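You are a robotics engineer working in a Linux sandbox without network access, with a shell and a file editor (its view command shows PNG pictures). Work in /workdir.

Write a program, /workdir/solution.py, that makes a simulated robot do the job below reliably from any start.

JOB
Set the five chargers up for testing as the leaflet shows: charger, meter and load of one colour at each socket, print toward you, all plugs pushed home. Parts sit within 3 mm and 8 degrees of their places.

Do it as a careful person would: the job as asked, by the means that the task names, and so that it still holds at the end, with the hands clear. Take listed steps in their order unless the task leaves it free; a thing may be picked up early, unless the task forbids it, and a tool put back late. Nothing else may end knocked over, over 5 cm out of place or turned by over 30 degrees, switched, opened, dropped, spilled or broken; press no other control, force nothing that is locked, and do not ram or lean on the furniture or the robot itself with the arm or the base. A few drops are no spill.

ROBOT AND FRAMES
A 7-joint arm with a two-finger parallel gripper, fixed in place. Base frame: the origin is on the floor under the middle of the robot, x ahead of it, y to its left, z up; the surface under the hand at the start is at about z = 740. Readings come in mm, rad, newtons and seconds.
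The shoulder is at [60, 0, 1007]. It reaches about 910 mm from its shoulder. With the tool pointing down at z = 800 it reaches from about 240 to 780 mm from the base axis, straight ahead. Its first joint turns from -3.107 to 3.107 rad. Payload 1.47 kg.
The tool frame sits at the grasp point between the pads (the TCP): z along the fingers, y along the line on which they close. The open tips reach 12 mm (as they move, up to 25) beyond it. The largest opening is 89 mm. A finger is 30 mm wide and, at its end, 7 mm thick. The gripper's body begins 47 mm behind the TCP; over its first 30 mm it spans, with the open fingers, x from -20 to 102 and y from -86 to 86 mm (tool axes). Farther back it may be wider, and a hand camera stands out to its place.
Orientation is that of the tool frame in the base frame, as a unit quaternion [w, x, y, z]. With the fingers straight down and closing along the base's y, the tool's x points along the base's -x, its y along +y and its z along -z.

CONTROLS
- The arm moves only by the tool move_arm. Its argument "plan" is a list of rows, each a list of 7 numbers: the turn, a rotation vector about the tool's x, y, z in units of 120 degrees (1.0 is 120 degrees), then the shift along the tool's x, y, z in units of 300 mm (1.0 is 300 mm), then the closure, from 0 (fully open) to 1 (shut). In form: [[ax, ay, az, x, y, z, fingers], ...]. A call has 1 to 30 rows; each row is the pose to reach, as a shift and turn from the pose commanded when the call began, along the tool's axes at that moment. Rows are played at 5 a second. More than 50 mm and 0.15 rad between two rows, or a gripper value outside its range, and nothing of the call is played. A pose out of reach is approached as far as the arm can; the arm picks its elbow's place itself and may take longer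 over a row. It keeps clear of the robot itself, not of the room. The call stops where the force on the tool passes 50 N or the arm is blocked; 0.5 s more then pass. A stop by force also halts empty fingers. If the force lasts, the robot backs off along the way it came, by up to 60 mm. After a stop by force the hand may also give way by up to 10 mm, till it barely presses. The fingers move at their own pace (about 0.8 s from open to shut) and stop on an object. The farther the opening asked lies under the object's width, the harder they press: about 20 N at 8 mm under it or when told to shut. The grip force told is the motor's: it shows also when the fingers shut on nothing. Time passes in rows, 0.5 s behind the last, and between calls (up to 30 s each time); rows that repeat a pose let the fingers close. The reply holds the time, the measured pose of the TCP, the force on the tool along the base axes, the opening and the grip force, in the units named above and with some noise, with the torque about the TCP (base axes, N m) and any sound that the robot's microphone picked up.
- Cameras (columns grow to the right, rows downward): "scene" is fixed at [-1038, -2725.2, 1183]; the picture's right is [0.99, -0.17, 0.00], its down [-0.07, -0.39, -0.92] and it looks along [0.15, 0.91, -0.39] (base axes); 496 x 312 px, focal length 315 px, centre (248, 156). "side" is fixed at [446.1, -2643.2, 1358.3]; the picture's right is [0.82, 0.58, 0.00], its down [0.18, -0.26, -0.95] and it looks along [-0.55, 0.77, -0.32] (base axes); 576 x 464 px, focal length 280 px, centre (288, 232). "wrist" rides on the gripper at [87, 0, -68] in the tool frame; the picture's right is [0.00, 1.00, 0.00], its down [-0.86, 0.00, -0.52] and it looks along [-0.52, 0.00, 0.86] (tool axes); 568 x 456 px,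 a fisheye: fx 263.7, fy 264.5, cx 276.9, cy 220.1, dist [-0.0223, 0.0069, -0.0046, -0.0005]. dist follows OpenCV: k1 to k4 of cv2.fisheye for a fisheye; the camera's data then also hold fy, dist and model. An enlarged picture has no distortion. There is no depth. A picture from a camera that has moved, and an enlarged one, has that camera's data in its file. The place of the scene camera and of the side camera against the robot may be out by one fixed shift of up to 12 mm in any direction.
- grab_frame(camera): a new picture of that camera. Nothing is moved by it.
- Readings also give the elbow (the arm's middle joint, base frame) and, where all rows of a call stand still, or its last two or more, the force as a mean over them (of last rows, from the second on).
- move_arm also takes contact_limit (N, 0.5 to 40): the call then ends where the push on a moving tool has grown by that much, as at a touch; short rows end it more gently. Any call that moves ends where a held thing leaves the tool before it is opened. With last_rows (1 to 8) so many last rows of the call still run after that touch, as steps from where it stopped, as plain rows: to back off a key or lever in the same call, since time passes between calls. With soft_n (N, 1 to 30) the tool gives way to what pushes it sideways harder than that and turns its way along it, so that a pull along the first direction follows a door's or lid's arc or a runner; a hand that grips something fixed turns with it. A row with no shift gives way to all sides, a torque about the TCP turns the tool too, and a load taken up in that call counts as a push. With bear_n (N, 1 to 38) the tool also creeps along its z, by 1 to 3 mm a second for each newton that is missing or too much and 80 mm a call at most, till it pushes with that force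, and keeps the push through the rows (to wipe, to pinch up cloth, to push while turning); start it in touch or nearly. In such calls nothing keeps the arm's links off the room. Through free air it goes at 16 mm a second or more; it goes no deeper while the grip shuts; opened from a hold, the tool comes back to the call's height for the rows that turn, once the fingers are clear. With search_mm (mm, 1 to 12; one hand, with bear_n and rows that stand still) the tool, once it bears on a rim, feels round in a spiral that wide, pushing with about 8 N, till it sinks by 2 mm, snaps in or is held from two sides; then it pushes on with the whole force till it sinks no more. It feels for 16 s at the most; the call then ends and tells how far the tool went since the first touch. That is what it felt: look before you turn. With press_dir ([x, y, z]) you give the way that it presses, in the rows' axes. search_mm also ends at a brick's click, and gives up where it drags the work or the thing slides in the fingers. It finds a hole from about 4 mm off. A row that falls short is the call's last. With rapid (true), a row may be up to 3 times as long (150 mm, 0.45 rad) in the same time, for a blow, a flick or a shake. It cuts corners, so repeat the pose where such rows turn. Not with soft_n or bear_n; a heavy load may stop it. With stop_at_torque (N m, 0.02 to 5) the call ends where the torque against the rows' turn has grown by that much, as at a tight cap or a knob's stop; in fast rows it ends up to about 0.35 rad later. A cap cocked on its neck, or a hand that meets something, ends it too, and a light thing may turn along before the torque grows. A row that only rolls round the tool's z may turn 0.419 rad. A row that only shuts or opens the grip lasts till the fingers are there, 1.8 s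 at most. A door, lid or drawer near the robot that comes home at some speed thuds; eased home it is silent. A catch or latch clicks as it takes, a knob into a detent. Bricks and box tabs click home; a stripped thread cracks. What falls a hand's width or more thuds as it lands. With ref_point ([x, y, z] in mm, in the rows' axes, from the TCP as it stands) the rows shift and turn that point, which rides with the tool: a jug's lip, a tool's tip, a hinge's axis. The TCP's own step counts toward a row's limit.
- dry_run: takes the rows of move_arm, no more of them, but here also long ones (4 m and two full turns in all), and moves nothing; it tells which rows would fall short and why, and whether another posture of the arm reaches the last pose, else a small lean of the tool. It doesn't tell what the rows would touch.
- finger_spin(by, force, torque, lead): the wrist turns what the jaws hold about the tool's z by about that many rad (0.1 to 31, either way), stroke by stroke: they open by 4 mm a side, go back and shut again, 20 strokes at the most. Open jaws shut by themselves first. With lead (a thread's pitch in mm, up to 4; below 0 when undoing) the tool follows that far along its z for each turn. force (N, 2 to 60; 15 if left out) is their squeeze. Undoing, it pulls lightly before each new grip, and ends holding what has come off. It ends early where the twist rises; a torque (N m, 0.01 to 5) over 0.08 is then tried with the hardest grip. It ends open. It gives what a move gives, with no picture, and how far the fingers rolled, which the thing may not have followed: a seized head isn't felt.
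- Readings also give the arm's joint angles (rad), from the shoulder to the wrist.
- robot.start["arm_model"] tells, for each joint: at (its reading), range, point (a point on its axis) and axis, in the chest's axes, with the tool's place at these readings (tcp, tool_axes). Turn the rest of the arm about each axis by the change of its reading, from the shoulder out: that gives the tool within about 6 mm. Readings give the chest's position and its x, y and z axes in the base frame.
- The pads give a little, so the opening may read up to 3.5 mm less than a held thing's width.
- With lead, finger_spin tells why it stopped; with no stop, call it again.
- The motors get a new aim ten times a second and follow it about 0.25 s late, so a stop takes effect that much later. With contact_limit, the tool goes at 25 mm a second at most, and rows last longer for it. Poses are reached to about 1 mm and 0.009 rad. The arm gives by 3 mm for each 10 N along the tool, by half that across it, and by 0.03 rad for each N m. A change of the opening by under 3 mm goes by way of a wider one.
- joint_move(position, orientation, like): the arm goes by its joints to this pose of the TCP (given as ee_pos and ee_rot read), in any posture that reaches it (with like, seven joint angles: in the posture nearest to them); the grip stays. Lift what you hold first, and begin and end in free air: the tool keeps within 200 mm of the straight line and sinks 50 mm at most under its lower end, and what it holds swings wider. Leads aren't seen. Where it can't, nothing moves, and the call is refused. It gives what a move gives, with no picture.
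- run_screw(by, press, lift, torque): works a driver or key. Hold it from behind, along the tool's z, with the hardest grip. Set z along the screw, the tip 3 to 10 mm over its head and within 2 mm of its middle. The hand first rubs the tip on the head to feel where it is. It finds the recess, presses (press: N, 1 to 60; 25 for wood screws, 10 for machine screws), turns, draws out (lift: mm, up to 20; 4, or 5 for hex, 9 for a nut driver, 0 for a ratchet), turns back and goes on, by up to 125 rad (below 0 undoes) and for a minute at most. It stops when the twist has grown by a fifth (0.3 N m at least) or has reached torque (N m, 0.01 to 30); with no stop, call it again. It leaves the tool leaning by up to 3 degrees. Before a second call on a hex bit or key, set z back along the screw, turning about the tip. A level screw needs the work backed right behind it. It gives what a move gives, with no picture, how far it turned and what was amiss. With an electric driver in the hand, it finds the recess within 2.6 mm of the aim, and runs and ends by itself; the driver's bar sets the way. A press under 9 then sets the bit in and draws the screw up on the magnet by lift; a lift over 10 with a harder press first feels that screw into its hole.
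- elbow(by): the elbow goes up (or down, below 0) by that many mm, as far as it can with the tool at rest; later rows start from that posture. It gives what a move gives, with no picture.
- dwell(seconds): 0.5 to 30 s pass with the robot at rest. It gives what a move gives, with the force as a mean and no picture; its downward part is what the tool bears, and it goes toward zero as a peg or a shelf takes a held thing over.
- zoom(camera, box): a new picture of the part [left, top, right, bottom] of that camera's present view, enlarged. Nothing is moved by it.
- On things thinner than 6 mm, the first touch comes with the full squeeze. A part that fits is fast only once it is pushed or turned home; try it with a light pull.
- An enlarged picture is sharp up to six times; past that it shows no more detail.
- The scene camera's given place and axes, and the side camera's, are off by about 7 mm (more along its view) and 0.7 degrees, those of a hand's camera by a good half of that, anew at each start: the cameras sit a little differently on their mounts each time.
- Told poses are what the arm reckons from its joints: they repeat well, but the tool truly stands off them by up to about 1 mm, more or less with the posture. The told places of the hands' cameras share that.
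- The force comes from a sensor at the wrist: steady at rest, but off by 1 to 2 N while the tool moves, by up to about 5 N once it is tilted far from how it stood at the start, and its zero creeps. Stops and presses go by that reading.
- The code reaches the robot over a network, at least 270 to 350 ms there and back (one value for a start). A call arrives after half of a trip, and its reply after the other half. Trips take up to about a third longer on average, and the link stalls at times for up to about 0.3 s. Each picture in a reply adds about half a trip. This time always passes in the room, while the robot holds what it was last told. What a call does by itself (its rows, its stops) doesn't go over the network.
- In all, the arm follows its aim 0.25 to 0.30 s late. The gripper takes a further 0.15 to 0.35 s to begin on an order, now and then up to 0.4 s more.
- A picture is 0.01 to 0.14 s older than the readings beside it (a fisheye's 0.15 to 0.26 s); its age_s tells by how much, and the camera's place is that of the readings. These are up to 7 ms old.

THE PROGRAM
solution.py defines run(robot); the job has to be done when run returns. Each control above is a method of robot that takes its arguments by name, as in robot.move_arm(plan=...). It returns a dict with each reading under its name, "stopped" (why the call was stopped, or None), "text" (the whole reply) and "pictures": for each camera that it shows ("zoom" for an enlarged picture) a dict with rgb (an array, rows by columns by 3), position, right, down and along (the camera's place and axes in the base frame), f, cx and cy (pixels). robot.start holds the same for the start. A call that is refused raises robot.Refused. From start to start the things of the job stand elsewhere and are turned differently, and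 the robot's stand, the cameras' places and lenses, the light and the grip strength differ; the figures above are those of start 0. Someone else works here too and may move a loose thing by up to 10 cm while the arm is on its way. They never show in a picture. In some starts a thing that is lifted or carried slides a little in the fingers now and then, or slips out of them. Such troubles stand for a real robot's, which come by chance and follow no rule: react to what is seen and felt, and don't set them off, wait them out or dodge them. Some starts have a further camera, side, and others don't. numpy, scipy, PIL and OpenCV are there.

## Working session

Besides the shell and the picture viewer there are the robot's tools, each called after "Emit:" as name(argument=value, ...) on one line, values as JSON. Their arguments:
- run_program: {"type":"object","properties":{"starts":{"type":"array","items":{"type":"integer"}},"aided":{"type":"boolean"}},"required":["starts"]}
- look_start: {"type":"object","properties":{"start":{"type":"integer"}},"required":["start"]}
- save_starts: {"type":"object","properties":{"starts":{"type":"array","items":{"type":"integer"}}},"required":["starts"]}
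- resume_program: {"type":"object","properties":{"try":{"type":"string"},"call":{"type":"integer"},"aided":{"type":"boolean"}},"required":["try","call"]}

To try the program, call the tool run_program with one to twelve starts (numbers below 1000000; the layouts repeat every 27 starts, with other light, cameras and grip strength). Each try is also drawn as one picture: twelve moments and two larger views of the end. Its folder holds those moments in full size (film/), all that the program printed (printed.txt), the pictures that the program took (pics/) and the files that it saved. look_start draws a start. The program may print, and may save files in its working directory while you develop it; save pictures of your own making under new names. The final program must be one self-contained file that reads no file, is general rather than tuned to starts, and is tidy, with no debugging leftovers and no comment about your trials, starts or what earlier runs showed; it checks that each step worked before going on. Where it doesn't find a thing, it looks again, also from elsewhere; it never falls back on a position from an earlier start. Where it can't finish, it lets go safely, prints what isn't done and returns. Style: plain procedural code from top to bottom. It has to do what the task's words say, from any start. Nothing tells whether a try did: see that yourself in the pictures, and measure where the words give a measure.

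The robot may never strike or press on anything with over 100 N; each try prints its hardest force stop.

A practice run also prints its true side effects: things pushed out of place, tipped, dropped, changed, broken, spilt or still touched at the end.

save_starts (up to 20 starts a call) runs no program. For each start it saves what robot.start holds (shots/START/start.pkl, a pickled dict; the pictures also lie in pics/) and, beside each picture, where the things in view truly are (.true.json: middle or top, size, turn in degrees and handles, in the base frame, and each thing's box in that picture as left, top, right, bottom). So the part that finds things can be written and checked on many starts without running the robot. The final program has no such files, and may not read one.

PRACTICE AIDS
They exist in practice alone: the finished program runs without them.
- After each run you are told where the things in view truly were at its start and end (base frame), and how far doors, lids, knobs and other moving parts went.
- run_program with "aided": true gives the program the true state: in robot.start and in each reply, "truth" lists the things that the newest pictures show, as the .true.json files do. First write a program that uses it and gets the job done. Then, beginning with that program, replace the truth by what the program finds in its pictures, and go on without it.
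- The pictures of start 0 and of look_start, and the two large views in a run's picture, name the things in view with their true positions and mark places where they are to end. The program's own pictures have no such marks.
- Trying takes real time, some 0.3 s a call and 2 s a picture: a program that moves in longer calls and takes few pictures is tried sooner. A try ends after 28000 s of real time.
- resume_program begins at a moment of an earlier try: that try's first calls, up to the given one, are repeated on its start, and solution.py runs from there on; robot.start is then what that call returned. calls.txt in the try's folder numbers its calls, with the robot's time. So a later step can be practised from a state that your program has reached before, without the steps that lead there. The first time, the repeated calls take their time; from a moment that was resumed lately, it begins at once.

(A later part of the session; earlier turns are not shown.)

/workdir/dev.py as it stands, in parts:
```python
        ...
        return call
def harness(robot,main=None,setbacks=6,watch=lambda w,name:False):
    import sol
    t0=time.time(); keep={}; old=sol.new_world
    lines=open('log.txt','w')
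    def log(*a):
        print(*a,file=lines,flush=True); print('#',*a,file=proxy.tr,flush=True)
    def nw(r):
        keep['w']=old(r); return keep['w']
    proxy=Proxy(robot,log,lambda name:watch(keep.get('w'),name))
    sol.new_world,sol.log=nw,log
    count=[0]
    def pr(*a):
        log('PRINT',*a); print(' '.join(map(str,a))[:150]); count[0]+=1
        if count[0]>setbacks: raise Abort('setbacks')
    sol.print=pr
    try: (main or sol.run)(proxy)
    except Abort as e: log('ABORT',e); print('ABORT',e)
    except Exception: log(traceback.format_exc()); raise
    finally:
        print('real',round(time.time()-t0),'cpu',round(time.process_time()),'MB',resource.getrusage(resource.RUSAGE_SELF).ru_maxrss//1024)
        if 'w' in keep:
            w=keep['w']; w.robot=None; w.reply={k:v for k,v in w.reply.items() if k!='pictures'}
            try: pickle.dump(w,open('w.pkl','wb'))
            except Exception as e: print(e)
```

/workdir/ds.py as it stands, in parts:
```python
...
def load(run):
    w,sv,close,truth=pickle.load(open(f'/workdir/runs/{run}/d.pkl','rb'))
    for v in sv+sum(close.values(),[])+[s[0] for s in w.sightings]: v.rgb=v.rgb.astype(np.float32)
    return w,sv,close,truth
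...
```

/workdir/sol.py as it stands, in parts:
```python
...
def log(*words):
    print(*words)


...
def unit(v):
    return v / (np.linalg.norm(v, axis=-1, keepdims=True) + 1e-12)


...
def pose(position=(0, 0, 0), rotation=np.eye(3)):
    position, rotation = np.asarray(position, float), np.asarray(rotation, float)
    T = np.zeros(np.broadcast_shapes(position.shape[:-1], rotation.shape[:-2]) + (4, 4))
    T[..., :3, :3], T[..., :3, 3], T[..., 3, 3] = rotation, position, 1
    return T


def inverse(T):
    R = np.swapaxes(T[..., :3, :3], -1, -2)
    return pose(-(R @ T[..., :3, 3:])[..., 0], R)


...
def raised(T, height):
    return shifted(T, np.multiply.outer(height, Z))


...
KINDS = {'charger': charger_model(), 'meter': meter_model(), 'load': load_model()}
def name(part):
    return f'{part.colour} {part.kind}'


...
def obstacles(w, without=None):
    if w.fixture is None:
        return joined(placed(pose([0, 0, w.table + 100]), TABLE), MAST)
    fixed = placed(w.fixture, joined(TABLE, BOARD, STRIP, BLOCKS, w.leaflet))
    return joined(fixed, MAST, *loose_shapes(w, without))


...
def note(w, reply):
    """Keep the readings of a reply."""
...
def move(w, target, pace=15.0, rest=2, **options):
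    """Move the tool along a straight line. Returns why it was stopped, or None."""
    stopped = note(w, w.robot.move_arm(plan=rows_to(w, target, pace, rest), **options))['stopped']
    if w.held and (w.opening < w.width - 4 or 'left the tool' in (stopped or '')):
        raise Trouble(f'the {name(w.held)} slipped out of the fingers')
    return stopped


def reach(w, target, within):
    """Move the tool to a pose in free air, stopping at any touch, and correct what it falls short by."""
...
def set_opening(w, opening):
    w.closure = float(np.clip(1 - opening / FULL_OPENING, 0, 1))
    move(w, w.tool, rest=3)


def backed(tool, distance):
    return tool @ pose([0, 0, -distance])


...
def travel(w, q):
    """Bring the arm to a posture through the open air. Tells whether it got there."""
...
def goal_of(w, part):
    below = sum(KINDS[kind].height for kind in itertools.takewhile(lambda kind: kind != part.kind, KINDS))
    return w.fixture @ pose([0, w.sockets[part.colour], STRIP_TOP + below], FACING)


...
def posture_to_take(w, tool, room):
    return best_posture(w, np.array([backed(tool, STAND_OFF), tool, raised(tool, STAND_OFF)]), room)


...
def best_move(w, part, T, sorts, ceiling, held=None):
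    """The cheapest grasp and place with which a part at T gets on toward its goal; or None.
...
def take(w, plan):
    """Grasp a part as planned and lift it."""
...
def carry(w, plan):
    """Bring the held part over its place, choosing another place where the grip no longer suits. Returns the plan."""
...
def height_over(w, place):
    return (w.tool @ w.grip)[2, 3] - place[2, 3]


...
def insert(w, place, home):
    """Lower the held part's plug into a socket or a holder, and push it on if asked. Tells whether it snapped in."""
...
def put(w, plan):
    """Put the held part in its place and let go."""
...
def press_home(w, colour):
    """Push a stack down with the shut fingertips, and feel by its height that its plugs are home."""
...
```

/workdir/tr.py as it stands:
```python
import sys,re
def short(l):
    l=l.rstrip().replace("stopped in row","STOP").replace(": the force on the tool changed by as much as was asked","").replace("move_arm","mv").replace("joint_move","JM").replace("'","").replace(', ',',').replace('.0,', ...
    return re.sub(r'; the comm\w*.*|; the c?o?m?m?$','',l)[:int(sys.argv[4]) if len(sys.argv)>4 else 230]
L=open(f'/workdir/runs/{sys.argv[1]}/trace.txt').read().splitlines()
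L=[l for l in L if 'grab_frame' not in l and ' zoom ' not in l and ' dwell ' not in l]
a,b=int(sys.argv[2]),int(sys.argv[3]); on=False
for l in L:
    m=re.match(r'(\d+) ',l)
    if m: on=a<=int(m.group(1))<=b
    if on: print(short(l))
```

```bash
cd /workdir && cat > t21.py <<'EOF'
import sys,re,glob,pickle; sys.path.insert(0,'/workdir')
import numpy as np
np.set_printoptions(suppress=True,linewidth=200)
out={0:[],1:[]}
for run in glob.glob('runs/018_start*'):
    held=False; t0=0; prev=None
    for l in open(run+'/trace.txt'):
        if l.startswith('#   gripped'): held=True
        if ' move_arm ' in l:
            to=re.search(r"'to': \[([^\]]*)\]",l).group(1).split(',')
            if float(to[3])<1: held=False
            prev=None
        m=re.match(r'\d+ ([\d.]+) (\w+)',l)
        if m and m.group(2)=='joint_move':
            arrs=re.findall(r'\[([^\]]*)\]',l); like=np.array(arrs[0].split(','),float); q=np.array(arrs[3].split(','),float)
            out[held].append((np.abs(like-q).max(),like,q,prev,float(m.group(1))-t0)); prev=q
        if m: t0=float(m.group(1))
for h in (0,1):
    print(h,len(out[h]),np.percentile([o[0] for o in out[h]],[10,50,75,90,97,100]).round(2))
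    for o in sorted(out[h],key=lambda o:-o[0])[:7]: print('  ',None if o[3] is None else o[3].round(2),o[1],o[2].round(2),round(o[4],1))
EOF
python t21.py; grep -m3 -h "joint_move" runs/018_start0/calls.txt; python tr.py 018_start0 345 362 200
```

```text
0 518 [0.01 0.02 0.05 0.08 0.14 0.6 ]
   [-0.87  0.01  0.47  1.83 -0.01  1.3  -0.4 ] [-0.51  0.02 -0.43  2.36  0.01  0.77 -2.52] [-1.11  0.02  0.18  2.36 -0.01  0.77 -2.5 ] 3.3
   None [-0.09 -0.03 -0.02  2.21 -0.    0.96  0.67] [-0.47 -0.03  0.36  2.21  0.02  0.96  0.66] 2.0
   [-1.1  -0.42  1.44  2.38  0.65  0.73  2.67] [ 0.59  0.03 -0.02  2.35 -0.59  0.59 -0.4 ] [ 0.26  0.04  0.31  2.35 -0.61  0.6  -0.39] 5.1
   [ 0.24 -0.17 -0.04  2.61  0.64  0.56  0.32] [ 0.81  0.02 -0.73  2.26  1.4   0.19  0.4 ] [ 0.57  0.02 -0.5   2.26  1.4   0.19  0.4 ] 3.6
   None [ 0.24 -0.02 -0.38  2.2  -0.01  0.96 -1.71] [ 0.02 -0.02 -0.16  2.2  -0.    0.96 -1.72] 4.0
   [ 0.26  0.25 -0.04  1.97  0.01  0.92  0.75] [ 0.81  0.04 -0.42  2.37 -0.81  0.55 -1.56] [ 0.6   0.04 -0.21  2.36 -0.82  0.56 -1.55] 3.7
   [-0.38 -0.13 -0.1   2.19 -0.15  1.13  1.94] [-0.22 -0.06 -0.35  2.37 -1.25  0.53  1.17] [-0.43 -0.05 -0.14  2.37 -1.23  0.52  1.16] 2.8
1 198 [0.01 0.03 0.05 0.12 0.2  0.52]
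   None [ 0.79 -0.02 -1.38  2.22 -0.02  0.93  1.36] [ 0.27 -0.   -0.86  2.22 -0.    0.93  1.35] 2.5
   [ 0.23 -0.11  0.56  2.31  0.09  0.93  0.72] [-0.8   0.03  0.8   2.27 -0.03  0.85  0.02] [-0.54  0.03  0.54  2.27 -0.02  0.85  0.01] 2.3
   [ 0.45 -0.05 -0.72  2.04 -0.04  1.14 -0.25] [ 0.21  0.01 -0.49  2.13  0.    1.   -0.29] [ 0.44  0.01 -0.72  2.14  0.    1.   -0.28] 1.3
   [-0.93  0.01  0.52  1.83 -0.01  1.3  -0.41] [-0.68  0.04  0.28  1.95 -0.01  1.16 -0.4 ] [-0.91  0.04  0.51  1.95 -0.02  1.16 -0.4 ] 1.4
   None [-0.26 -0.01  0.45  2.19 -1.91 -0.36  0.4 ] [-0.05 -0.02  0.24  2.19 -1.91 -0.36  0.39] 2.7
   [-0.52 -0.05  0.4   2.18  0.02  1.   -0.13] [-0.72  0.03  0.6   2.26 -0.02  0.85 -0.1 ] [-0.51  0.03  0.4   2.26 -0.01  0.85 -0.11] 1.3
   None [ 0.27  0.07  0.36  2.15 -0.02  0.94 -0.13] [ 0.46  0.06  0.17  2.15 -0.    0.94 -0.15] 2.3
1 2.1 s joint_move
4 6.3 s joint_move
7 9.9 s joint_move
345 653.0 mv {contact_limit: 5,rows: 3,to: [-0.2,-0.6,15,0.44]} [517.9,234.2,849.6] [-0.001,0,1,0.004]  [0.2,0.4,0] 50.4
346 656.0 mv {contact_limit: 5,rows: 6,to: [-0.2,-0.1,45.1,0.44]} [517.3,234.7,804.5] [0.001,-0.002,1,0.004]  [0,0,0] 50.4
347 658.6 mv {rows: 4,to: [0,0,0,1]} [517.5,234.7,804.9] [0.002,-0.002,1,0.004]  [0.5,0.4,0.5] 36.0
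      TRUE white wall charger (519,234,782,-92,0) -> (519,235,783,-89,0)
#   gripped 36.0 20 [0.5 0.4 0.5]
348 660.9 mv {contact_limit: 12,rows: 4,to: [-0.1,0.2,-25,1]} [517.8,234.9,829.7] [0.001,-0.002,1,0.004]  [0.2,0.3,-0.9] 36.0
      TRUE white wall charger (519,235,783,-89,0) -> (519,235,807,-89,0)
349 662.6 mv {rows: 5,to: [-0.1,0.3,-35,1]} [517.7,234.8,864.5] [0.001,-0.002,1,0.004]  [0.3,0.3,-0.7] 36.0
      TRUE white wall charger (519,235,807,-89,0) -> (518,235,842,-89,0)
350 664.7 JM {like: [0.23,0.2,0.26,1.96,-0.06,0.99,-2.63]} [517.8,233.6,913.4] [0.001,-0.002,1,0.004] [0.278,0.199,0.204,1.96,-0.044,0.983,-2.642] [0.1,0.2,-0.7] 36.0
      TRUE white wall charger (518,235,842,-89,0) -> (519,234,891,-89,0)
351 667.6 JM {like: [-1.52,0.45,1.84,2.06,-0.46,1.24,-2.63]} [501.7,63,985] [-0.001,-0.001,1,-0.001] [-1.487,0.503,1.834,2.059,-0.51,1.269,-2.595] [0.4,0.2,-0.8] 36.0
      TRUE white wall charger (519,234,891,-89,0) -> (502,63,962,-90,1)
352 669.0 JM {like: [-1.3,0.35,1.51,2.24,-0.44,0.93,-2.67]} [502.1,63.7,885.1] [0.001,-0.001,1,0.001] [-1.309,0.372,1.515,2.238,-0.466,0.934,-2.651] [0.4,0.1,-0.4] 36.0
      TRUE white wall charger (502,63,962,-90,1) -> (503,63,863,-90,0)
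353 671.3 mv {contact_limit: 5,rows: 4,to: [0.2,-0.8,22.8,1]} [501.5,62.4,861.7] [0,-0.001,1,0.001]  [0.3,0.2,-0.6] 36.0
      TRUE white wall charger (503,63,863,-90,0) -> (502,62,839,-90,0)
#   in hand 0.73 [-0.11 -1.43  1.37] [ 0.7 -0.   0. ] ink 1.0
356 674.2 mv {contact_limit: 5,rows: 3,to: [-0.9,0.6,14.8,1]} [502.7,62.6,847.2] [-0.002,0,1,-0.004]  [0.4,0.1,-0.8] 36.0
      TRUE white wall charger (502,62,839,-90,0) -> (503,62,825,-90,1)
357 675.6 mv {contact_limit: 5,rows: 3,to: [0.3,0.4,0.3,1]} [502.3,63.5,847] [-0.001,0,1,0.001]  [0.5,0.1,-0.8] 36.0
      TRUE white wall charger (503,62,825,-90,1) -> (503,63,825,-90,1)
358 677.0 mv {contact_limit: 5,rows: 3,to: [-0.1,-0.5,0.1,1]} [502,62.4,847] [-0.001,0,1,0.001]  [0.4,0.3,-0.8] 36.0
      TRUE white wall charger (503,63,825,-90,1) -> (503,62,824,-90,1)
359 678.9 mv {contact_limit: 7,rows: 8,to: [-0,-0,17.6,1]} [502.4,62.9,836.7] [0,0.001,1,0.001]  [1.6,0.4,-4.7] 36.0 STOP 6: the force on the tool changed by as much as was aske
      TRUE white wall charger (503,62,824,-90,1) -> (503,63,814,-90,0)
#   lowered [ 0.   0.1 11.8] [ 1.6  0.4 -4.7] True idle [ 0.4  0.3 -0.8]
360 681.5 mv {bear_n: 11.2,soft_n: 2.5,rows: 9,to: [0,0,0,1]} [503.1,63.7,831.2] [-0.006,0.002,1,0]  [-1.8,-0.5,9.2] 36.0
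      TRUE white wall charger (503,63,814,-90,0) -> (504,63,809,-90,1)
#    press 12.0 {soft_n: 2.5} [-1.8 -0.5  9.2] [-0.07  0.1  -0.01] False 682
#   pushed False [-0.7  0.4  6.3] 0.6
361 684.1 mv {bear_n: 1,soft_n: 2.5,rows: 9,to: [0,0,0,1]} [502.3,63.4,831.2] [-0.001,0.002,1,0.003]  [2.5,1.2,1.1] 36.0
      TRUE white wall charger (504,63,809,-90,1) -> (503,63,809,-90,0)
#    press 1.5 {soft_n: 2.5} [2.5 1.2 1.1] [ 0.05 -0.11  0.01] False 684
#   in hand 0.72 [ 0.02 -1.22  1.3 ] [ 0.7 -0.   0. ] ink 1.0
```

```bash
cd /workdir && cat > lay.py <<'EOF'
import sys,re,pickle,ast; sys.path.insert(0,'/workdir')
import numpy as np
import sol
def layout(run):
    w=pickle.load(open(f'/workdir/runs/{run}/w.pkl','rb'))
    for p in w.parts.values(): p.pose=None; p.done=False; p.moves=p.failures=0; p.last_seen=None
    for l in open(f'/workdir/runs/{run}/log.txt'):
        m=re.match(r'found (\w+) (\w+) \S+ \d (\(.*\))',l)
        if m and w.parts[m.group(2),m.group(1)].pose is None:
            mid,_,z,_,pr=ast.literal_eval(m.group(3)); z=sol.unit(np.array(z)); y=-np.array(pr); y=sol.unit(y-z*(y@z))
            R=np.column_stack([np.cross(y,z),y,z])
            w.parts[m.group(2),m.group(1)].pose=w.fixture@sol.pose(np.array(mid)-z*sol.KINDS[m.group(2)].height/2,R)
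    w.held=None; w.closure=0.0; w.plan=None; w.setbacks=w.stalls=w.inspections=0; w.retreat=None
    return w
EOF
cat > solution.py <<'EOF'
import sys; sys.path.insert(0,'/workdir')
import dev,lay,sol
from sol import *
def main(robot):
    w=lay.layout('018_start21'); w.robot=robot; note(w,robot.start)
    def pull(tag,limit):
        z=w.tool[2,3]
        s=move(w,raised(w.tool,14),pace=1.0,contact_limit=limit)
        print('pull',tag,limit,bool(s),w.force.round(1),round(w.tool[2,3]-z,1),w.reply['text'].partition('heard')[2][:30])
        return s
    old=sol.release
    def release(w,opening):
        if w.held and w.held.kind!='charger' :
            print(name(w.held),'in at call',robot.n)
            if w.held.kind=='load':
                for limit in (2.,4.,7.,11.):
                    if not pull(name(w.held),limit): break
                    move(w,raised(w.tool,min(0,w.force[2])*0.5),pace=2.0)
        old(w,opening)
    sol.release=release
    for kind in KINDS:
        p=w.parts[kind,'white']
        sol.is_due=lambda w,part:True
        plan=best_move(w,p,p.pose,('goal',),3.0); take(w,plan); plan=carry(w,plan); print('over',kind,robot.n); put(w,plan)
        if not p.done: press_home(w,'white')
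def run(robot):
    dev.harness(robot,main,watch=lambda w,name:name=='move_arm')
EOF
```

```text
(no output)
```

Emit:
run_program(starts=[21], aided=true)

```text
start 21: the program ran to its end; ended at 191 s after 131 calls; force stops 1, the hardest at 50 N; side effects: none; picture: runs/019_start21/film.png
truly, at the start (base frame, mm): white wall charger middle [342.0, 603.0, 782.0], turned -45.0 degrees; blue wall charger middle [196.0, 578.0, 769.0], turned 28.0 degrees; red wall charger middle [319.0, 558.0, 760.0], turned 93.0 degrees; green wall charger middle [230.0, 405.0, 760.0], turned 175.0 degrees; yellow wall charger middle [63.0, 606.0, 752.0], turned 48.0 degrees; white usb meter middle [391.0, 320.0, 782.0], turned -45.0 degrees; blue usb meter middle [483.0, 228.0, 782.0], turned -45.0 degrees; red usb meter middle [529.0, 182.0, 782.0], turned -45.0 degrees; green usb meter middle [345.0, 366.0, 782.0], turned -45.0 degrees; yellow usb meter middle [437.0, 274.0, 782.0], turned -45.0 degrees; red test load middle [766.0, 179.0, 776.0], turned -45.0 degrees; green test load middle [786.0, 64.0, 772.0], turned 93.0 degrees; yellow test load middle [615.0, 172.0, 763.0], turned 78.0 degrees; grey test board middle [504.0, 342.0, 754.0], turned -45.0 degrees; black test strip middle [543.0, 380.0, 769.0], turned -45.0 degrees
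truly, at the end (base frame, mm): white wall charger middle [453.0, 471.0, 804.0], turned -45.0 degrees; blue wall charger middle [196.0, 578.0, 769.0], turned 29.0 degrees; red wall charger middle [319.0, 558.0, 760.0], turned 93.0 degrees; green wall charger middle [230.0, 405.0, 760.0], turned 175.0 degrees; yellow wall charger middle [63.0, 606.0, 752.0], turned 48.0 degrees; white usb meter middle [453.0, 471.0, 857.0], turned -45.0 degrees; blue usb meter middle [483.0, 228.0, 782.0], turned -45.0 degrees; red usb meter middle [529.0, 182.0, 782.0], turned -45.0 degrees; green usb meter middle [345.0, 366.0, 782.0], turned -45.0 degrees; yellow usb meter middle [437.0, 274.0, 782.0], turned -45.0 degrees; white test load middle [453.0, 471.0, 902.0], turned -45.0 degrees; blue test load middle [639.0, 31.0, 772.0], turned 73.0 degrees; red test load middle [766.0, 179.0, 776.0], turned -45.0 degrees; green test load middle [786.0, 64.0, 772.0], turned 93.0 degrees; yellow test load middle [615.0, 172.0, 763.0], turned 78.0 degrees; black test strip middle [543.0, 380.0, 769.0], turned -45.0 degrees
over charger 21
over meter 70
white meter in at call 82
over load 109
white load in at call 121
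pull white load 2.0 True [-0.1  0.1  0.8] 1.6 
pull white load 4.0 False [-0.3 -0.6 -0.3] 13.1 
real 352 cpu 12 MB 159
```

```bash
cd /workdir && python tr.py 019_start21 29 48 210 | grep -v "^#" | cut -c1-210; echo; python tr.py 019_start21 74 84 210| grep -v "^#"; echo; python tr.py 019_start21 112 131 210| grep -v "^#"
```

```text
30 44.9 mv {bear_n: 11.3,soft_n: 2.7615773105863908,rows: 9,to: [0,0,0,1]} [453.5,470.7,831.9] [-0.001,0.925,0.381,0.002]  [-1.3,-1.7,10.8] 36.0
      TRUE white wall charger (453,471,813,-45,0) -> (453,471,809,-45,0)
32 48.0 mv {bear_n: 1,soft_n: 2.7615773105863908,rows: 9,to: [0,0,0,1]} [453.3,470.3,831.9] [-0.003,0.925,0.381,0.005]  [1.6,2.5,1.1] 36.0
      TRUE white wall charger (453,471,809,-45,0) -> (453,470,809,-45,1)
35 51.1 mv {rows: 4,to: [0,0,0,0.44]} [452,469,829.7] [-0.003,0.925,0.381,0.005]  [0,-0.2,-0.2] 50.0
      TRUE white wall charger (453,470,809,-45,1) -> (453,471,809,-45,0)
37 55.2 mv {contact_limit: 5,rows: 6,to: [-0,0,-60,0.44]} [451.7,468.5,890.4] [-0.003,0.925,0.381,0.005]  [0,-0.4,0.3] 50.0
39 58.0 mv {rows: 4,to: [0,0,0,1]} [451.7,468.5,890.2] [-0.003,0.925,0.381,0.005]  [0,-0.3,0] 0.0
41 59.6 JM {like: [0.86,0.53,0.02,1.46,-0.01,1.16,0.1]} [453.5,471.2,920.9] [0.001,0.924,0.382,0] [0.836,0.529,0.052,1.454,-0.03,1.161,0.11] [0.3,0.4,0.2] 0.0
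42 62.4 mv {contact_limit: 5,rows: 5,to: [-0.3,0.5,37.6,1]} [453.5,470.5,883.5] [0.001,0.925,0.381,-0.001]  [0.2,-0.1,0.6] 0.0
44 65.3 mv {contact_limit: 4,rows: 11,to: [0.2,0,26.2,1]} [453.9,470.3,866.8] [-0.003,0.923,0.385,0.002]  [0.1,0,0.6] 0.0 STOP 8: the force on the tool changed by as much as was aske
46 67.4 mv {bear_n: 32.6,soft_n: 2.223606797749979,rows: 9,to: [0,0,0,1]} [455.6,471.7,861.7] [-0.002,0.923,0.385,0.001]  [0.1,-0.2,-0.3] 0.0 STOP 5: the force on the tool passed its limit at 50 N (the  heard: 
      TRUE white wall charger (453,471,809,-45,0) -> (453,471,804,-45,0)
48 71.5 mv {contact_limit: 5,rows: 6,to: [0.2,-0.2,-60,1]} [455.1,471.6,921.9] [-0.003,0.923,0.386,0.002]  [-0.1,-0.2,0.2] 0.0

75 108.4 mv {contact_limit: 5,rows: 3,to: [0.3,-0.2,0,1]} [453.9,471.1,885.6] [0.001,0.924,0.383,-0.006]  [0,-0.2,0.2] 23.9
      TRUE white usb meter (453,470,869,-45,1) -> (453,471,869,-45,1)
77 110.7 mv {contact_limit: 7,rows: 5,to: [0.1,0,8.5,1]} [453.9,470.8,876.6] [0.001,0.924,0.383,-0.006]  [0.1,-0.8,-0.5] 23.9
      TRUE white usb meter (453,471,869,-45,1) -> (453,471,860,-45,1)
79 113.9 mv {bear_n: 12.2,soft_n: 2.2,rows: 9,to: [0,0,0,1]} [453.8,471.3,872.8] [0.002,0.924,0.383,-0.006]  [-2,-1.3,11.7] 23.9  heard: snap
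      TRUE white usb meter (453,471,860,-45,1) -> (453,471,856,-45,1)
81 117.0 mv {bear_n: 1.7,soft_n: 2.2,rows: 9,to: [0,0,0,1]} [453,470.3,872.8] [0,0.924,0.383,0]  [0.8,2.4,2.2] 23.9
83 119.7 mv {rows: 4,to: [0,0,0,0.57]} [452.3,470,871.8] [0,0.924,0.383,-0.003]  [0.3,-0.5,-0.1] 38.0
      TRUE white usb meter (453,471,856,-45,1) -> (453,470,856,-45,0)

112 164.3 mv {contact_limit: 5,rows: 3,to: [0.7,0.6,0.2,1]} [453.5,470.2,940.3] [0,0.924,0.383,-0.004]  [0,0.3,0] 28.1
      TRUE white test load (452,471,913,-45,0) -> (453,471,912,-45,1)
114 166.2 mv {contact_limit: 5,rows: 3,to: [-0.1,-0.1,-0.9,1]} [453.5,470.5,941.6] [0,0.924,0.383,-0.004]  [-0.2,0.2,-0.2] 28.1
      TRUE white test load (453,471,912,-45,1) -> (453,471,913,-45,1)
116 168.4 mv {contact_limit: 7,rows: 5,to: [0.1,0,8.9,1]} [453.6,470.2,933.2] [-0.001,0.924,0.383,0.002]  [-0.1,-0.7,0.4] 28.1
      TRUE white usb meter (453,470,856,-45,0) -> (453,471,856,-45,0)
      TRUE white test load (453,471,913,-45,1) -> (453,471,905,-45,1)
118 171.5 mv {bear_n: 11.8,soft_n: 2.282842712474619,rows: 9,to: [0,0,0,1]} [454.2,471.1,928.6] [0.003,0.924,0.383,-0.003]  [-0.9,-1.1,11.9] 28.1  heard: snap,pop
      TRUE white usb meter (453,471,856,-45,0) -> (454,471,856,-45,0)
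      TRUE white test load (453,471,905,-45,1) -> (454,471,900,-45,0)
120 174.6 mv {bear_n: 1.3,soft_n: 2.282842712474619,rows: 9,to: [0,0,0,1]} [453.2,469.8,928.6] [0.004,0.924,0.383,0]  [-0.5,0.7,0.7] 28.1
      TRUE white usb meter (454,471,856,-45,0) -> (453,470,856,-45,0)
      TRUE white test load (454,471,900,-45,0) -> (453,470,900,-45,0)
122 176.6 mv {contact_limit: 2,rows: 16,to: [-0,0.1,-14,1]} [453.2,469.8,930.2] [0.004,0.924,0.383,0]  [-0.1,0.1,0.8] 28.1 STOP 4: the force on the tool changed by as much as was aske
      TRUE white usb meter (453,470,856,-45,0) -> (453,470,857,-45,0)
      TRUE white test load (453,470,900,-45,0) -> (453,470,902,-45,0)
124 178.5 mv {rows: 3,to: [0,0,0,1]} [453.2,469.8,930.2] [0.005,0.924,0.383,0]  [0.2,0.2,0.9] 28.1
126 183.2 mv {contact_limit: 4,rows: 17,to: [-0.1,0.1,-14,1]} [453.3,469.9,943.3] [0.005,0.924,0.383,0]  [-0.3,-0.6,-0.3] 28.1
      TRUE white usb meter (453,470,857,-45,0) -> (453,470,871,-45,0)
      TRUE white test load (453,470,902,-45,0) -> (453,470,915,-45,0)
128 185.8 mv {rows: 4,to: [0,0,0,0.53]} [453.3,469.9,943.2] [0.005,0.924,0.383,0]  [0,-0.6,0.2] 41.9
      TRUE white usb meter (453,470,871,-45,0) -> (453,471,857,-45,0)
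      TRUE white test load (453,470,915,-45,0) -> (453,471,902,-45,0)
130 189.9 mv {contact_limit: 5,rows: 6,to: [-0,-0,-60,0.53]} [453.2,470.3,1003.1] [0.005,0.924,0.383,0]  [0.1,0.1,0.4] 41.9
```

```bash
cd /workdir && grep -h "pop" runs/016_start12/trace.txt | cut -c1-60,130-200 | head -8
cat > solution.py <<'EOF'
import sys; sys.path.insert(0,'/workdir')
import dev,lay,sol,pickle
from sol import *
def main(robot):
    w=pickle.load(open('/workdir/runs/019_start21/w.pkl','rb')); w.robot=robot
    p=w.parts['load','white']; w.closure=1.0; w.held=p; p.done=False
    note(w,robot.dwell(seconds=0.5)); w.idle_force=w.force
    grasp=inverse(w.grip)
    def heard(): return w.reply['text'].partition('heard')[2][:30]
    def pull(limit):
        z=w.tool[2,3]
        s=move(w,raised(w.tool,limit*0.9+4),pace=1.0,contact_limit=limit)
        print('pull',limit,bool(s),w.force.round(1),round(w.tool[2,3]-z,1),heard())
        return s
    move(w,raised(w.tool,-6),pace=1.0,contact_limit=2.0); print('touch',height_over(w,goal_of(w,p)),w.force,heard())
    p.pose=goal_of(w,p); release(w,42)
    KINDS['load'].push=12.0
    press_home(w,'white'); print('done',p.done)
    set_opening(w,42); tool=p.pose@grasp
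    travel(w,posture_to_take(w,tool,obstacles(w,p))); reach(w,backed(tool,30),1); reach(w,tool,0.4); set_opening(w,0); print('grip',w.force,heard(),robot.n)
    for limit in (2.,3.,4.,6.,9.,13.):
        if not pull(limit): break
        move(w,raised(w.tool,min(0,w.force[2])*0.7),pace=2.0)
def run(robot):
    dev.harness(robot,main,setbacks=99,watch=lambda w,name:name=='move_arm')
EOF
```

```text
666 1305.4 move_arm {'bear_n': 12.0, 'rows': 9, 'to': [0.0, 3, 0.8, 11.7] 28.0  heard: snap, pop
691 1349.7 move_arm {'bear_n': 10.0, 'search_mm': 3.0, 'rows, -0.003, -0.002]  [-0.1, 0.4, 1.2] 28.0 stopped in row 9: it sank and 
707 1378.9 joint_move {'like': [-0.56, 0.02, 0.19, 2.04, 0.0-0.616, 0.021, 0.241, 2.033, 0.024, 1.087, 0.101] [0.0, -0.6, 1.1] 28.0
708 1380.3 joint_move {'like': [-0.39, -0.09, 0.26, 2.08, 0.-0.475, -0.101, 0.347, 2.089, 0.037, 1.145, -0.141] [0.2, 0.1, 0.8] 28.
865 1643.7 move_arm {'bear_n': 10.0, 'search_mm': 3.0, 'rows001, 1.0, 0.005]  [-0.1, 0.0, 1.0] 28.0 stopped in row 9: it sank and b
1019 1891.1 joint_move {'like': [-0.12, 0.1, 0.02, 2.0, -0.0-0.122, 0.101, 0.014, 1.991, -0.009, 1.196, 0.099] [0.1, 0.3, 3.0] 89.2
1090 2015.1 joint_move {'like': [-0.14, 0.51, -0.02, 1.5, 0.[-0.131, 0.506, -0.038, 1.501, 0.044, 1.604, -1.873] [0.6, 0.7, 0.5] 88
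1889 3266.9 joint_move {'like': [1.15, 0.12, -0.87, 2.33, 1.[1.105, 0.112, -0.824, 2.346, 1.763, -0.265, 0.534] [-1.7, 0.9, 0.6] 88
```

Emit:
resume_program(try="019_start21", call=116, aided=true)

```text
start 21: the program crashed; ended at 169 s after 0 calls; force stops 1, the hardest at 50 N; side effects: test load white is still touched; picture: runs/020_start21/film.png
truly, at the start (base frame, mm): white wall charger middle [342.0, 603.0, 782.0], turned -45.0 degrees; blue wall charger middle [196.0, 578.0, 769.0], turned 28.0 degrees; red wall charger middle [319.0, 558.0, 760.0], turned 93.0 degrees; green wall charger middle [230.0, 405.0, 760.0], turned 175.0 degrees; yellow wall charger middle [63.0, 606.0, 752.0], turned 48.0 degrees; white usb meter middle [391.0, 320.0, 782.0], turned -45.0 degrees; blue usb meter middle [483.0, 228.0, 782.0], turned -45.0 degrees; red usb meter middle [529.0, 182.0, 782.0], turned -45.0 degrees; green usb meter middle [345.0, 366.0, 782.0], turned -45.0 degrees; yellow usb meter middle [437.0, 274.0, 782.0], turned -45.0 degrees; red test load middle [766.0, 179.0, 776.0], turned -45.0 degrees; green test load middle [786.0, 64.0, 772.0], turned 93.0 degrees; yellow test load middle [615.0, 172.0, 763.0], turned 78.0 degrees; grey test board middle [504.0, 342.0, 754.0], turned -45.0 degrees; black test strip middle [543.0, 380.0, 769.0], turned -45.0 degrees
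truly, at the end (base frame, mm): white wall charger middle [453.0, 471.0, 804.0], turned -45.0 degrees; blue wall charger middle [196.0, 578.0, 769.0], turned 28.0 degrees; red wall charger middle [319.0, 558.0, 760.0], turned 93.0 degrees; green wall charger middle [230.0, 405.0, 760.0], turned 175.0 degrees; yellow wall charger middle [63.0, 606.0, 752.0], turned 48.0 degrees; white usb meter middle [453.0, 471.0, 856.0], turned -45.0 degrees; blue usb meter middle [483.0, 228.0, 782.0], turned -45.0 degrees; red usb meter middle [529.0, 182.0, 782.0], turned -45.0 degrees; green usb meter middle [345.0, 366.0, 782.0], turned -45.0 degrees; yellow usb meter middle [437.0, 274.0, 782.0], turned -45.0 degrees; white test load middle [453.0, 471.0, 905.0], turned -45.0 degrees; blue test load middle [639.0, 31.0, 772.0], turned 73.0 degrees; red test load middle [766.0, 179.0, 776.0], turned -45.0 degrees; green test load middle [786.0, 64.0, 772.0], turned 93.0 degrees; yellow test load middle [615.0, 172.0, 763.0], turned 78.0 degrees; black test strip middle [543.0, 380.0, 769.0], turned -45.0 degrees
real 0 cpu 0 MB 93
Traceback (most recent call last):
  File "solution.py", line 25, in run
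    dev.harness(robot,main,setbacks=99,watch=lambda w,name:name=='move_arm')
    ~~~~~~~~~~~^^^^^^^^^^^^^^^^^^^^^^^^^^^^^^^^^^^^^^^^^^^^^^^^^^^^^^^^^^^^^
  File "/workdir/dev.py", line 53, in harness
    try: (main or sol.run)(proxy)
         ~~~~~~~~~~~~~~~~~^^^^^^^
  File "solution.py", line 5, in main
    w=pickle.load(open('/workdir/runs/019_start21/w.pkl','rb')); w.robot=robot
                  ~~~~^^^^^^^^^^^^^^^^^^^^^^^^^^^^^^^^^^^^^^^^
FileNotFoundError: [Errno 2] No such file or directory: '/workdir/runs/019_start21/w.pkl'
```

```bash
cd /workdir && python - <<'EOF'
s=open('solution.py').read()
s=s.replace("w=pickle.load(open('/workdir/runs/019_start21/w.pkl','rb')); w.robot=robot","w=lay.layout('018_start21'); w.robot=robot\n    for k in ('charger','meter'): w.parts[k,'white'].pose=goal_of(w,w.parts[k,'white']); w.parts[k,'white'].done=True")
s=s.replace("    grasp=inverse(w.grip)","    w.width=28; w.grip=inverse(w.tool)@raised(goal_of(w,p),4.3); grasp=inverse(w.grip)")
open('solution.py','w').write(s)
EOF
```

```text
(no output)
```

Emit:
resume_program(try="019_start21", call=116, aided=true)

```text
start 21: the program ran to its end; ended at 218 s after 35 calls; force stops 0; side effects: test load white is still touched; picture: runs/021_start21/film.png
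truly, at the start (base frame, mm): white wall charger middle [342.0, 603.0, 782.0], turned -45.0 degrees; blue wall charger middle [196.0, 578.0, 769.0], turned 28.0 degrees; red wall charger middle [319.0, 558.0, 760.0], turned 93.0 degrees; green wall charger middle [230.0, 405.0, 760.0], turned 175.0 degrees; yellow wall charger middle [63.0, 606.0, 752.0], turned 48.0 degrees; white usb meter middle [391.0, 320.0, 782.0], turned -45.0 degrees; blue usb meter middle [483.0, 228.0, 782.0], turned -45.0 degrees; red usb meter middle [529.0, 182.0, 782.0], turned -45.0 degrees; green usb meter middle [345.0, 366.0, 782.0], turned -45.0 degrees; yellow usb meter middle [437.0, 274.0, 782.0], turned -45.0 degrees; red test load middle [766.0, 179.0, 776.0], turned -45.0 degrees; green test load middle [786.0, 64.0, 772.0], turned 93.0 degrees; yellow test load middle [615.0, 172.0, 763.0], turned 78.0 degrees; grey test board middle [504.0, 342.0, 754.0], turned -45.0 degrees; black test strip middle [543.0, 380.0, 769.0], turned -45.0 degrees
truly, at the end (base frame, mm): white wall charger middle [453.0, 471.0, 804.0], turned -45.0 degrees; blue wall charger middle [196.0, 578.0, 769.0], turned 29.0 degrees; red wall charger middle [319.0, 558.0, 760.0], turned 93.0 degrees; green wall charger middle [230.0, 405.0, 760.0], turned 175.0 degrees; yellow wall charger middle [63.0, 606.0, 752.0], turned 48.0 degrees; white usb meter middle [453.0, 471.0, 862.0], turned -45.0 degrees; blue usb meter middle [483.0, 228.0, 782.0], turned -45.0 degrees; red usb meter middle [529.0, 182.0, 782.0], turned -45.0 degrees; green usb meter middle [345.0, 366.0, 782.0], turned -45.0 degrees; yellow usb meter middle [437.0, 274.0, 782.0], turned -45.0 degrees; white test load middle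 [453.0, 471.0, 906.0], turned -45.0 degrees; blue test load middle [639.0, 31.0, 772.0], turned 73.0 degrees; red test load middle [766.0, 179.0, 776.0], turned -45.0 degrees; green test load middle [786.0, 64.0, 772.0], turned 93.0 degrees; yellow test load middle [615.0, 172.0, 763.0], turned 78.0 degrees; black test strip middle [543.0, 380.0, 769.0], turned -45.0 degrees
touch 0.8999999999999773 [ 0.  -0.4  1.2] 
done True
grip [0.  0.  0.3]  33
pull 2.0 False [-0.4  0.  -0.6] 5.9 
real 69 cpu 1 MB 113
```

```bash
cd /workdir && python tr.py 021_start21 1 36 230 | cut -c1-200 | grep -v "contact_limit: 5"; grep -h "heard" runs/021_start21/trace.txt | sed 's/ .*heard/ heard/'
```

```text
2 171.8 mv {contact_limit: 2,rows: 9,to: [-0,-0,6,1]} [453.3,470.2,930.1] [-0.001,0.924,0.383,0.003]  [0,-0.4,1.2] 28.1 STOP 6: the force on the tool changed by as much as was aske
      TRUE white test load (453,471,905,-45,1) -> (453,471,902,-45,1)
4 174.2 mv {rows: 4,to: [0,0,0,0.53]} [453.3,470.2,930.1] [-0.001,0.924,0.383,0.003]  [0.1,-0.4,0.7] 41.9
8 181.1 mv {rows: 4,to: [0,0,0,1]} [453.7,470.2,990.3] [-0.001,0.924,0.383,0.003]  [0,-0.4,-0.1] 0.0
10 182.8 JM {like: [0.85,0.5,0.03,1.24,-0.01,1.4,0.1]} [453.9,470.6,1008.7] [-0.001,0.924,0.383,0.003] [0.846,0.497,0.038,1.251,-0.017,1.389,0.098] [0.3,-0.2,0.4] 0.0
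13 188.6 mv {contact_limit: 4,rows: 8,to: [0.3,-0.1,17.3,1]} [453.4,470.7,950.1] [-0.001,0.924,0.383,0.002]  [-0.5,-0.7,1.1] 0.0 STOP 7: the force on the tool changed by as much as was aske heard: sna
      TRUE white test load (453,471,902,-45,1) -> (453,471,901,-45,0)
#   touched [-0.2  0.3  0.8] [-0.5 -0.7  1.1]
15 191.6 mv {bear_n: 12.8,soft_n: 2.608276253029822,rows: 9,to: [0,0,0,1]} [454.8,472.2,949.5] [-0.003,0.923,0.384,0.006]  [-0.9,-1,12.3] 0.0  heard: pop
      TRUE white usb meter (453,471,856,-45,0) -> (454,471,856,-45,1)
      TRUE white test load (453,471,901,-45,0) -> (454,472,900,-45,1)
#    press 12.0 {soft_n: 2.608276253029822} [-0.9 -1.  12.3] [-0.07  0.06 -0.01] False 192
17 194.7 mv {bear_n: 2.3,soft_n: 2.608276253029822,rows: 9,to: [0,0,0,1]} [454.1,471.1,949.8] [-0.001,0.924,0.383,0.002]  [0,-0.3,2.5] 0.0
      TRUE white usb meter (454,471,856,-45,1) -> (453,471,856,-45,0)
      TRUE white test load (454,472,900,-45,1) -> (453,471,900,-45,0)
#    press 1.5 {soft_n: 2.608276253029822} [ 0.  -0.3  2.5] [ 0.04  0.05 -0.01] False 195
#   pressed white False [0.5 0.7 0.5] [ 0.  -0.3  2.5]
21 201.6 mv {rows: 4,to: [0,0,0,0.53]} [453.8,470.5,1008.4] [-0.001,0.924,0.383,0.002]  [-0.2,0,0.1] 41.9
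23 203.2 JM {like: [0.86,0.49,0.03,1.32,-0.01,1.33,0.1]} [453.5,470.4,989.1] [-0.001,0.924,0.383,0.002] [0.838,0.496,0.052,1.311,-0.026,1.332,0.103] [0.3,-0.6,0.1] 41.9
32 214.9 mv {rows: 4,to: [0,0,0,1]} [454.1,470.6,929.5] [-0.005,0.924,0.383,0.005]  [0,0,0.3] 28.1
34 217.8 mv {contact_limit: 2,rows: 8,to: [0.1,-0,-5.8,1]} [453.7,470.6,935.4] [-0.005,0.923,0.384,0.005]  [-0.4,0,-0.6] 28.1
      TRUE white usb meter (453,471,856,-45,0) -> (453,471,862,-45,0)
      TRUE white test load (453,471,900,-45,0) -> (453,471,906,-45,0)
13 heard: snap
15 heard: pop
```

```bash
cd /workdir && python - <<'EOF'
s=open('solution.py').read()
a=s.index("    move(w,raised(w.tool,-6)"); b=s.index("def run(robot)")
s=s[:a]+'''    goal=goal_of(w,p); home=goal@grasp
    def show(tag): print(tag,(inverse(goal)@w.tool@w.grip)[:3,3].round(1),w.force.round(1),np.round(w.reply['moment'],2),heard())
    def bear(f,soft):
        move(w,w.tool,rest=6,bear_n=float(max(1,f+w.idle_force[2])),soft_n=soft,press_dir=(w.tool[:3,:3].T@-Z).tolist()); show(f' bear {f} {soft}')
    for soft in (1.0,1.5,1.0):
        move(w,raised(w.tool,-height_over(w,goal)-1),pace=1.0,contact_limit=2.0); show('touch')
        for f in (3,4.5,6,8,10):
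            if 'snap' in heard(): break
            bear(f,soft)
        bear(1,soft)
        for limit in (2.,3.5,5.,7.,10.):
            if not pull(limit): break
            move(w,raised(w.tool,min(0,w.force[2])*0.7),pace=2.0)
        show('pulled'); print([ (t['name'],t['centre']) for t in robot.grab_frame(camera='wrist')['truth'] if 'white' in t['name']])
'''+s[b:]
s=s.replace("watch=lambda w,name:name=='move_arm'","watch=lambda w,name:False")
open('solution.py','w').write(s)
EOF
```

```text
(no output)
```

Emit:
resume_program(try="019_start21", call=116, aided=true)

```text
start 21: the program ran to its end; ended at 221 s after 26 calls; force stops 0; side effects: test load white is still touched; picture: runs/022_start21/film.png
truly, at the start (base frame, mm): white wall charger middle [342.0, 603.0, 782.0], turned -45.0 degrees; blue wall charger middle [196.0, 578.0, 769.0], turned 28.0 degrees; red wall charger middle [319.0, 558.0, 760.0], turned 93.0 degrees; green wall charger middle [230.0, 405.0, 760.0], turned 175.0 degrees; yellow wall charger middle [63.0, 606.0, 752.0], turned 48.0 degrees; white usb meter middle [391.0, 320.0, 782.0], turned -45.0 degrees; blue usb meter middle [483.0, 228.0, 782.0], turned -45.0 degrees; red usb meter middle [529.0, 182.0, 782.0], turned -45.0 degrees; green usb meter middle [345.0, 366.0, 782.0], turned -45.0 degrees; yellow usb meter middle [437.0, 274.0, 782.0], turned -45.0 degrees; red test load middle [766.0, 179.0, 776.0], turned -45.0 degrees; green test load middle [786.0, 64.0, 772.0], turned 93.0 degrees; yellow test load middle [615.0, 172.0, 763.0], turned 78.0 degrees; grey test board middle [504.0, 342.0, 754.0], turned -45.0 degrees; black test strip middle [543.0, 380.0, 769.0], turned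 -45.0 degrees
truly, at the end (base frame, mm): white wall charger middle [453.0, 471.0, 803.0], turned -45.0 degrees; blue wall charger middle [196.0, 578.0, 769.0], turned 29.0 degrees; red wall charger middle [319.0, 558.0, 760.0], turned 93.0 degrees; green wall charger middle [230.0, 405.0, 760.0], turned 175.0 degrees; yellow wall charger middle [63.0, 606.0, 752.0], turned 48.0 degrees; white usb meter middle [453.0, 470.0, 862.0], turned -45.0 degrees; blue usb meter middle [483.0, 228.0, 782.0], turned -45.0 degrees; red usb meter middle [529.0, 182.0, 782.0], turned -45.0 degrees; green usb meter middle [345.0, 366.0, 782.0], turned -45.0 degrees; yellow usb meter middle [437.0, 274.0, 782.0], turned -45.0 degrees; white test load middle [452.0, 469.0, 906.0], turned -45.0 degrees; blue test load middle [639.0, 31.0, 772.0], turned 73.0 degrees; red test load middle [766.0, 179.0, 776.0], turned -45.0 degrees; green test load middle [786.0, 64.0, 772.0], turned 93.0 degrees; yellow test load middle [616.0, 172.0, 763.0], turned 78.0 degrees; black test strip middle [543.0, 380.0, 769.0], turned -45.0 degrees
touch [ 0.1 -0.5  0.9] [ 0.1 -0.5  1. ] [0.04 0.04 0.  ] 
 bear 3 1.0 [ 0.5 -1.  -0.5] [-0.8 -1.   2.5] [-0.09 -0.03  0.  ] : snap, pop
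stops so far: 1, t
 bear 1 1.0 [ 0.3 -1.1  0.8] [ 0.  -0.3  2.3] [-0.04  0.04 -0.01] 
pull 2.0 False [-0.5 -0.6 -0.5] 4.4 
pulled [ 0.5 -1.1  5.2] [-0.5 -0.6 -0.5] [ 0.02 -0.01  0.  ] 
[('white wall charger', [453.0, 471.0, 804.0]), ('white usb meter', [453.0, 471.0, 862.0]), ('white test load', [453.0, 470.0, 906.0])]
touch [ 0.1 -1.1  1. ] [-0.2 -0.4  0.9] [ 0.05 -0.02  0.  ] 
 bear 3 1.5 [ 0.1 -0.9  0.9] [-0.3 -0.9  2.7] [0.06 0.01 0.  ] 
 bear 4.5 1.5 [ 0.5 -1.1 -0.6] [-0.3 -1.2  4.1] [ 0.03  0.07 -0.01] 
 bear 6 1.5 [ 0.5 -1.2 -0.6] [-0.6 -0.7  5.3] [ 0.04  0.06 -0.01] 
 bear 8 1.5 [ 0.6 -1.2 -0.7] [-0.9 -1.   8. ] [-0.04  0.11 -0.01] 
 bear 10 1.5 [ 0.6 -1.2 -0.7] [-1.1 -1.2  9.2] [-0.03  0.1   0.  ] 
 bear 1 1.5 [ 0.9 -1.7 -0.4] [-0.3 -0.9  0.8] [0.01 0.06 0.  ] 
pull 2.0 True [-0.4 -0.2  0.9] 1.4 
pull 3.5 False [ 0.1  0.2 -0.2] 6.4 
pulled [ 0.7 -1.7  7.3] [ 0.1  0.2 -0.2] [-0.02  0.01 -0.01] 
[('white wall charger', [453.0, 471.0, 804.0]), ('white usb meter', [453.0, 470.0, 864.0]), ('white test load', [452.0, 469.0, 908.0])]
touch [ 0.7 -1.9  0.9] [ 0.1 -0.4  0.6] [0.07 0.   0.  ] 
 bear 3 1.0 [ 0.7 -1.8  0.5] [-0.3 -1.   2.7] [ 0.06  0.03 -0.01] 
 bear 4.5 1.0 [ 0.6 -1.9 -0.5] [-0.2 -0.2  5. ] [0.04 0.07 0.  ] 
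 bear 6 1.0 [ 0.7 -1.9 -0.5] [-0.6  0.2  5.3] [-0.01  0.01  0.  ] 
 bear 8 1.0 [ 0.5 -1.8 -0.6] [-0.7 -0.1  7.1] [0.   0.03 0.  ] 
 bear 10 1.0 [ 0.5 -1.8 -0.6] [ 0.2 -0.9  9.7] [-0.02  0.07  0.  ] 
 bear 1 1.0 [ 0.7 -2.7 -0.1] [-0.4  0.2  0.3] [ 0.09 -0.12  0.  ] 
pull 2.0 False [-0.2 -0.2 -0.7] 5.4 
pulled [ 0.7 -2.6  5.3] [-0.2 -0.2 -0.7] [ 0.05 -0.03  0.  ] 
[('white wall charger', [453.0, 471.0, 803.0]), ('white usb meter', [453.0, 470.0, 862.0]), ('white test load', [452.0, 469.0, 906.0])]
real 109 cpu 1 MB 111
```

```bash
cd /workdir && cat > exp_head.py <<'EOF'
import sys; sys.path.insert(0,'/workdir')
import dev,lay,sol,pickle
from sol import *
def setup(robot,kind,above,width):
    global w,p,goal
    w=lay.layout('018_start21'); w.robot=robot
    for k in KINDS:
        if k==kind: break
        w.parts[k,'white'].pose=goal_of(w,w.parts[k,'white']); w.parts[k,'white'].done=True
    p=w.parts[kind,'white']; w.closure=1.0; w.held=p; goal=goal_of(w,p)
    note(w,robot.dwell(seconds=0.5)); w.idle_force=np.array([0,-0.2,0.1])
    w.width=width; w.grip=inverse(w.tool)@raised(goal,above)
    return w,p,goal
def heard(): return w.reply['text'].partition('heard')[2].partition('\n')[0][:30]
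def show(tag): print(tag,(inverse(goal)@w.tool@w.grip)[:3,3].round(1),w.force.round(1),np.round(w.reply['moment'],2),heard())
def bear(f,soft=1.0,way=-Z):
    move(w,w.tool,rest=6,bear_n=float(max(1,f+w.idle_force[2])),**({'soft_n':soft} if soft else {}),press_dir=(w.tool[:3,:3].T@way).tolist()); show(f' bear {f} {soft}')
def pulls(limits=(2.,3.5,5.,7.,10.,14.)):
    for limit in limits:
        s=move(w,raised(w.tool,limit*0.9+3),pace=0.7,contact_limit=limit); show(f'pull {limit} {bool(s)}')
        if not s or 'pop' in heard(): break
def seat(forces=(3,4.5,6,9)):
    move(w,raised(w.tool,-height_over(w,goal)-1),pace=1.0,contact_limit=2.0); show('touch')
    for f in forces:
        if 'snap' in heard(): break
        bear(f)
    bear(1)
def truth(): print([(t['name'][6:],t['centre'],t['tilt']) for t in w.robot.grab_frame(camera='wrist')['truth'] if 'white' in t['name']])
EOF
cat > solution.py <<'EOF'
import sys; sys.path.insert(0,'/workdir')
from exp_head import *
def run(robot):
    w,p,goal=setup(robot,'meter',0,24)
    print([t for t in robot.grab_frame(camera='wrist')['truth'] if 'white usb' in t['name']])
    pulls(); truth()
    reach(w,raised(goal@inverse(w.grip),5),0.4); seat(); pulls((2.,4.))
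    reach(w,raised(goal@inverse(w.grip),14),0.4); seat(); 
    way=w.fixture[:3,0]
    for f in (1,2,3,4,6):
        move(w,w.tool,rest=6,bear_n=float(f),press_dir=(w.tool[:3,:3].T@way).tolist()); show(f' side {f}')
        if 'pop' in heard(): break
    reach(w,goal@inverse(w.grip),0.5); bear(5); bear(1); pulls((2.,4.)); truth()
EOF
```

```text
(no output)
```

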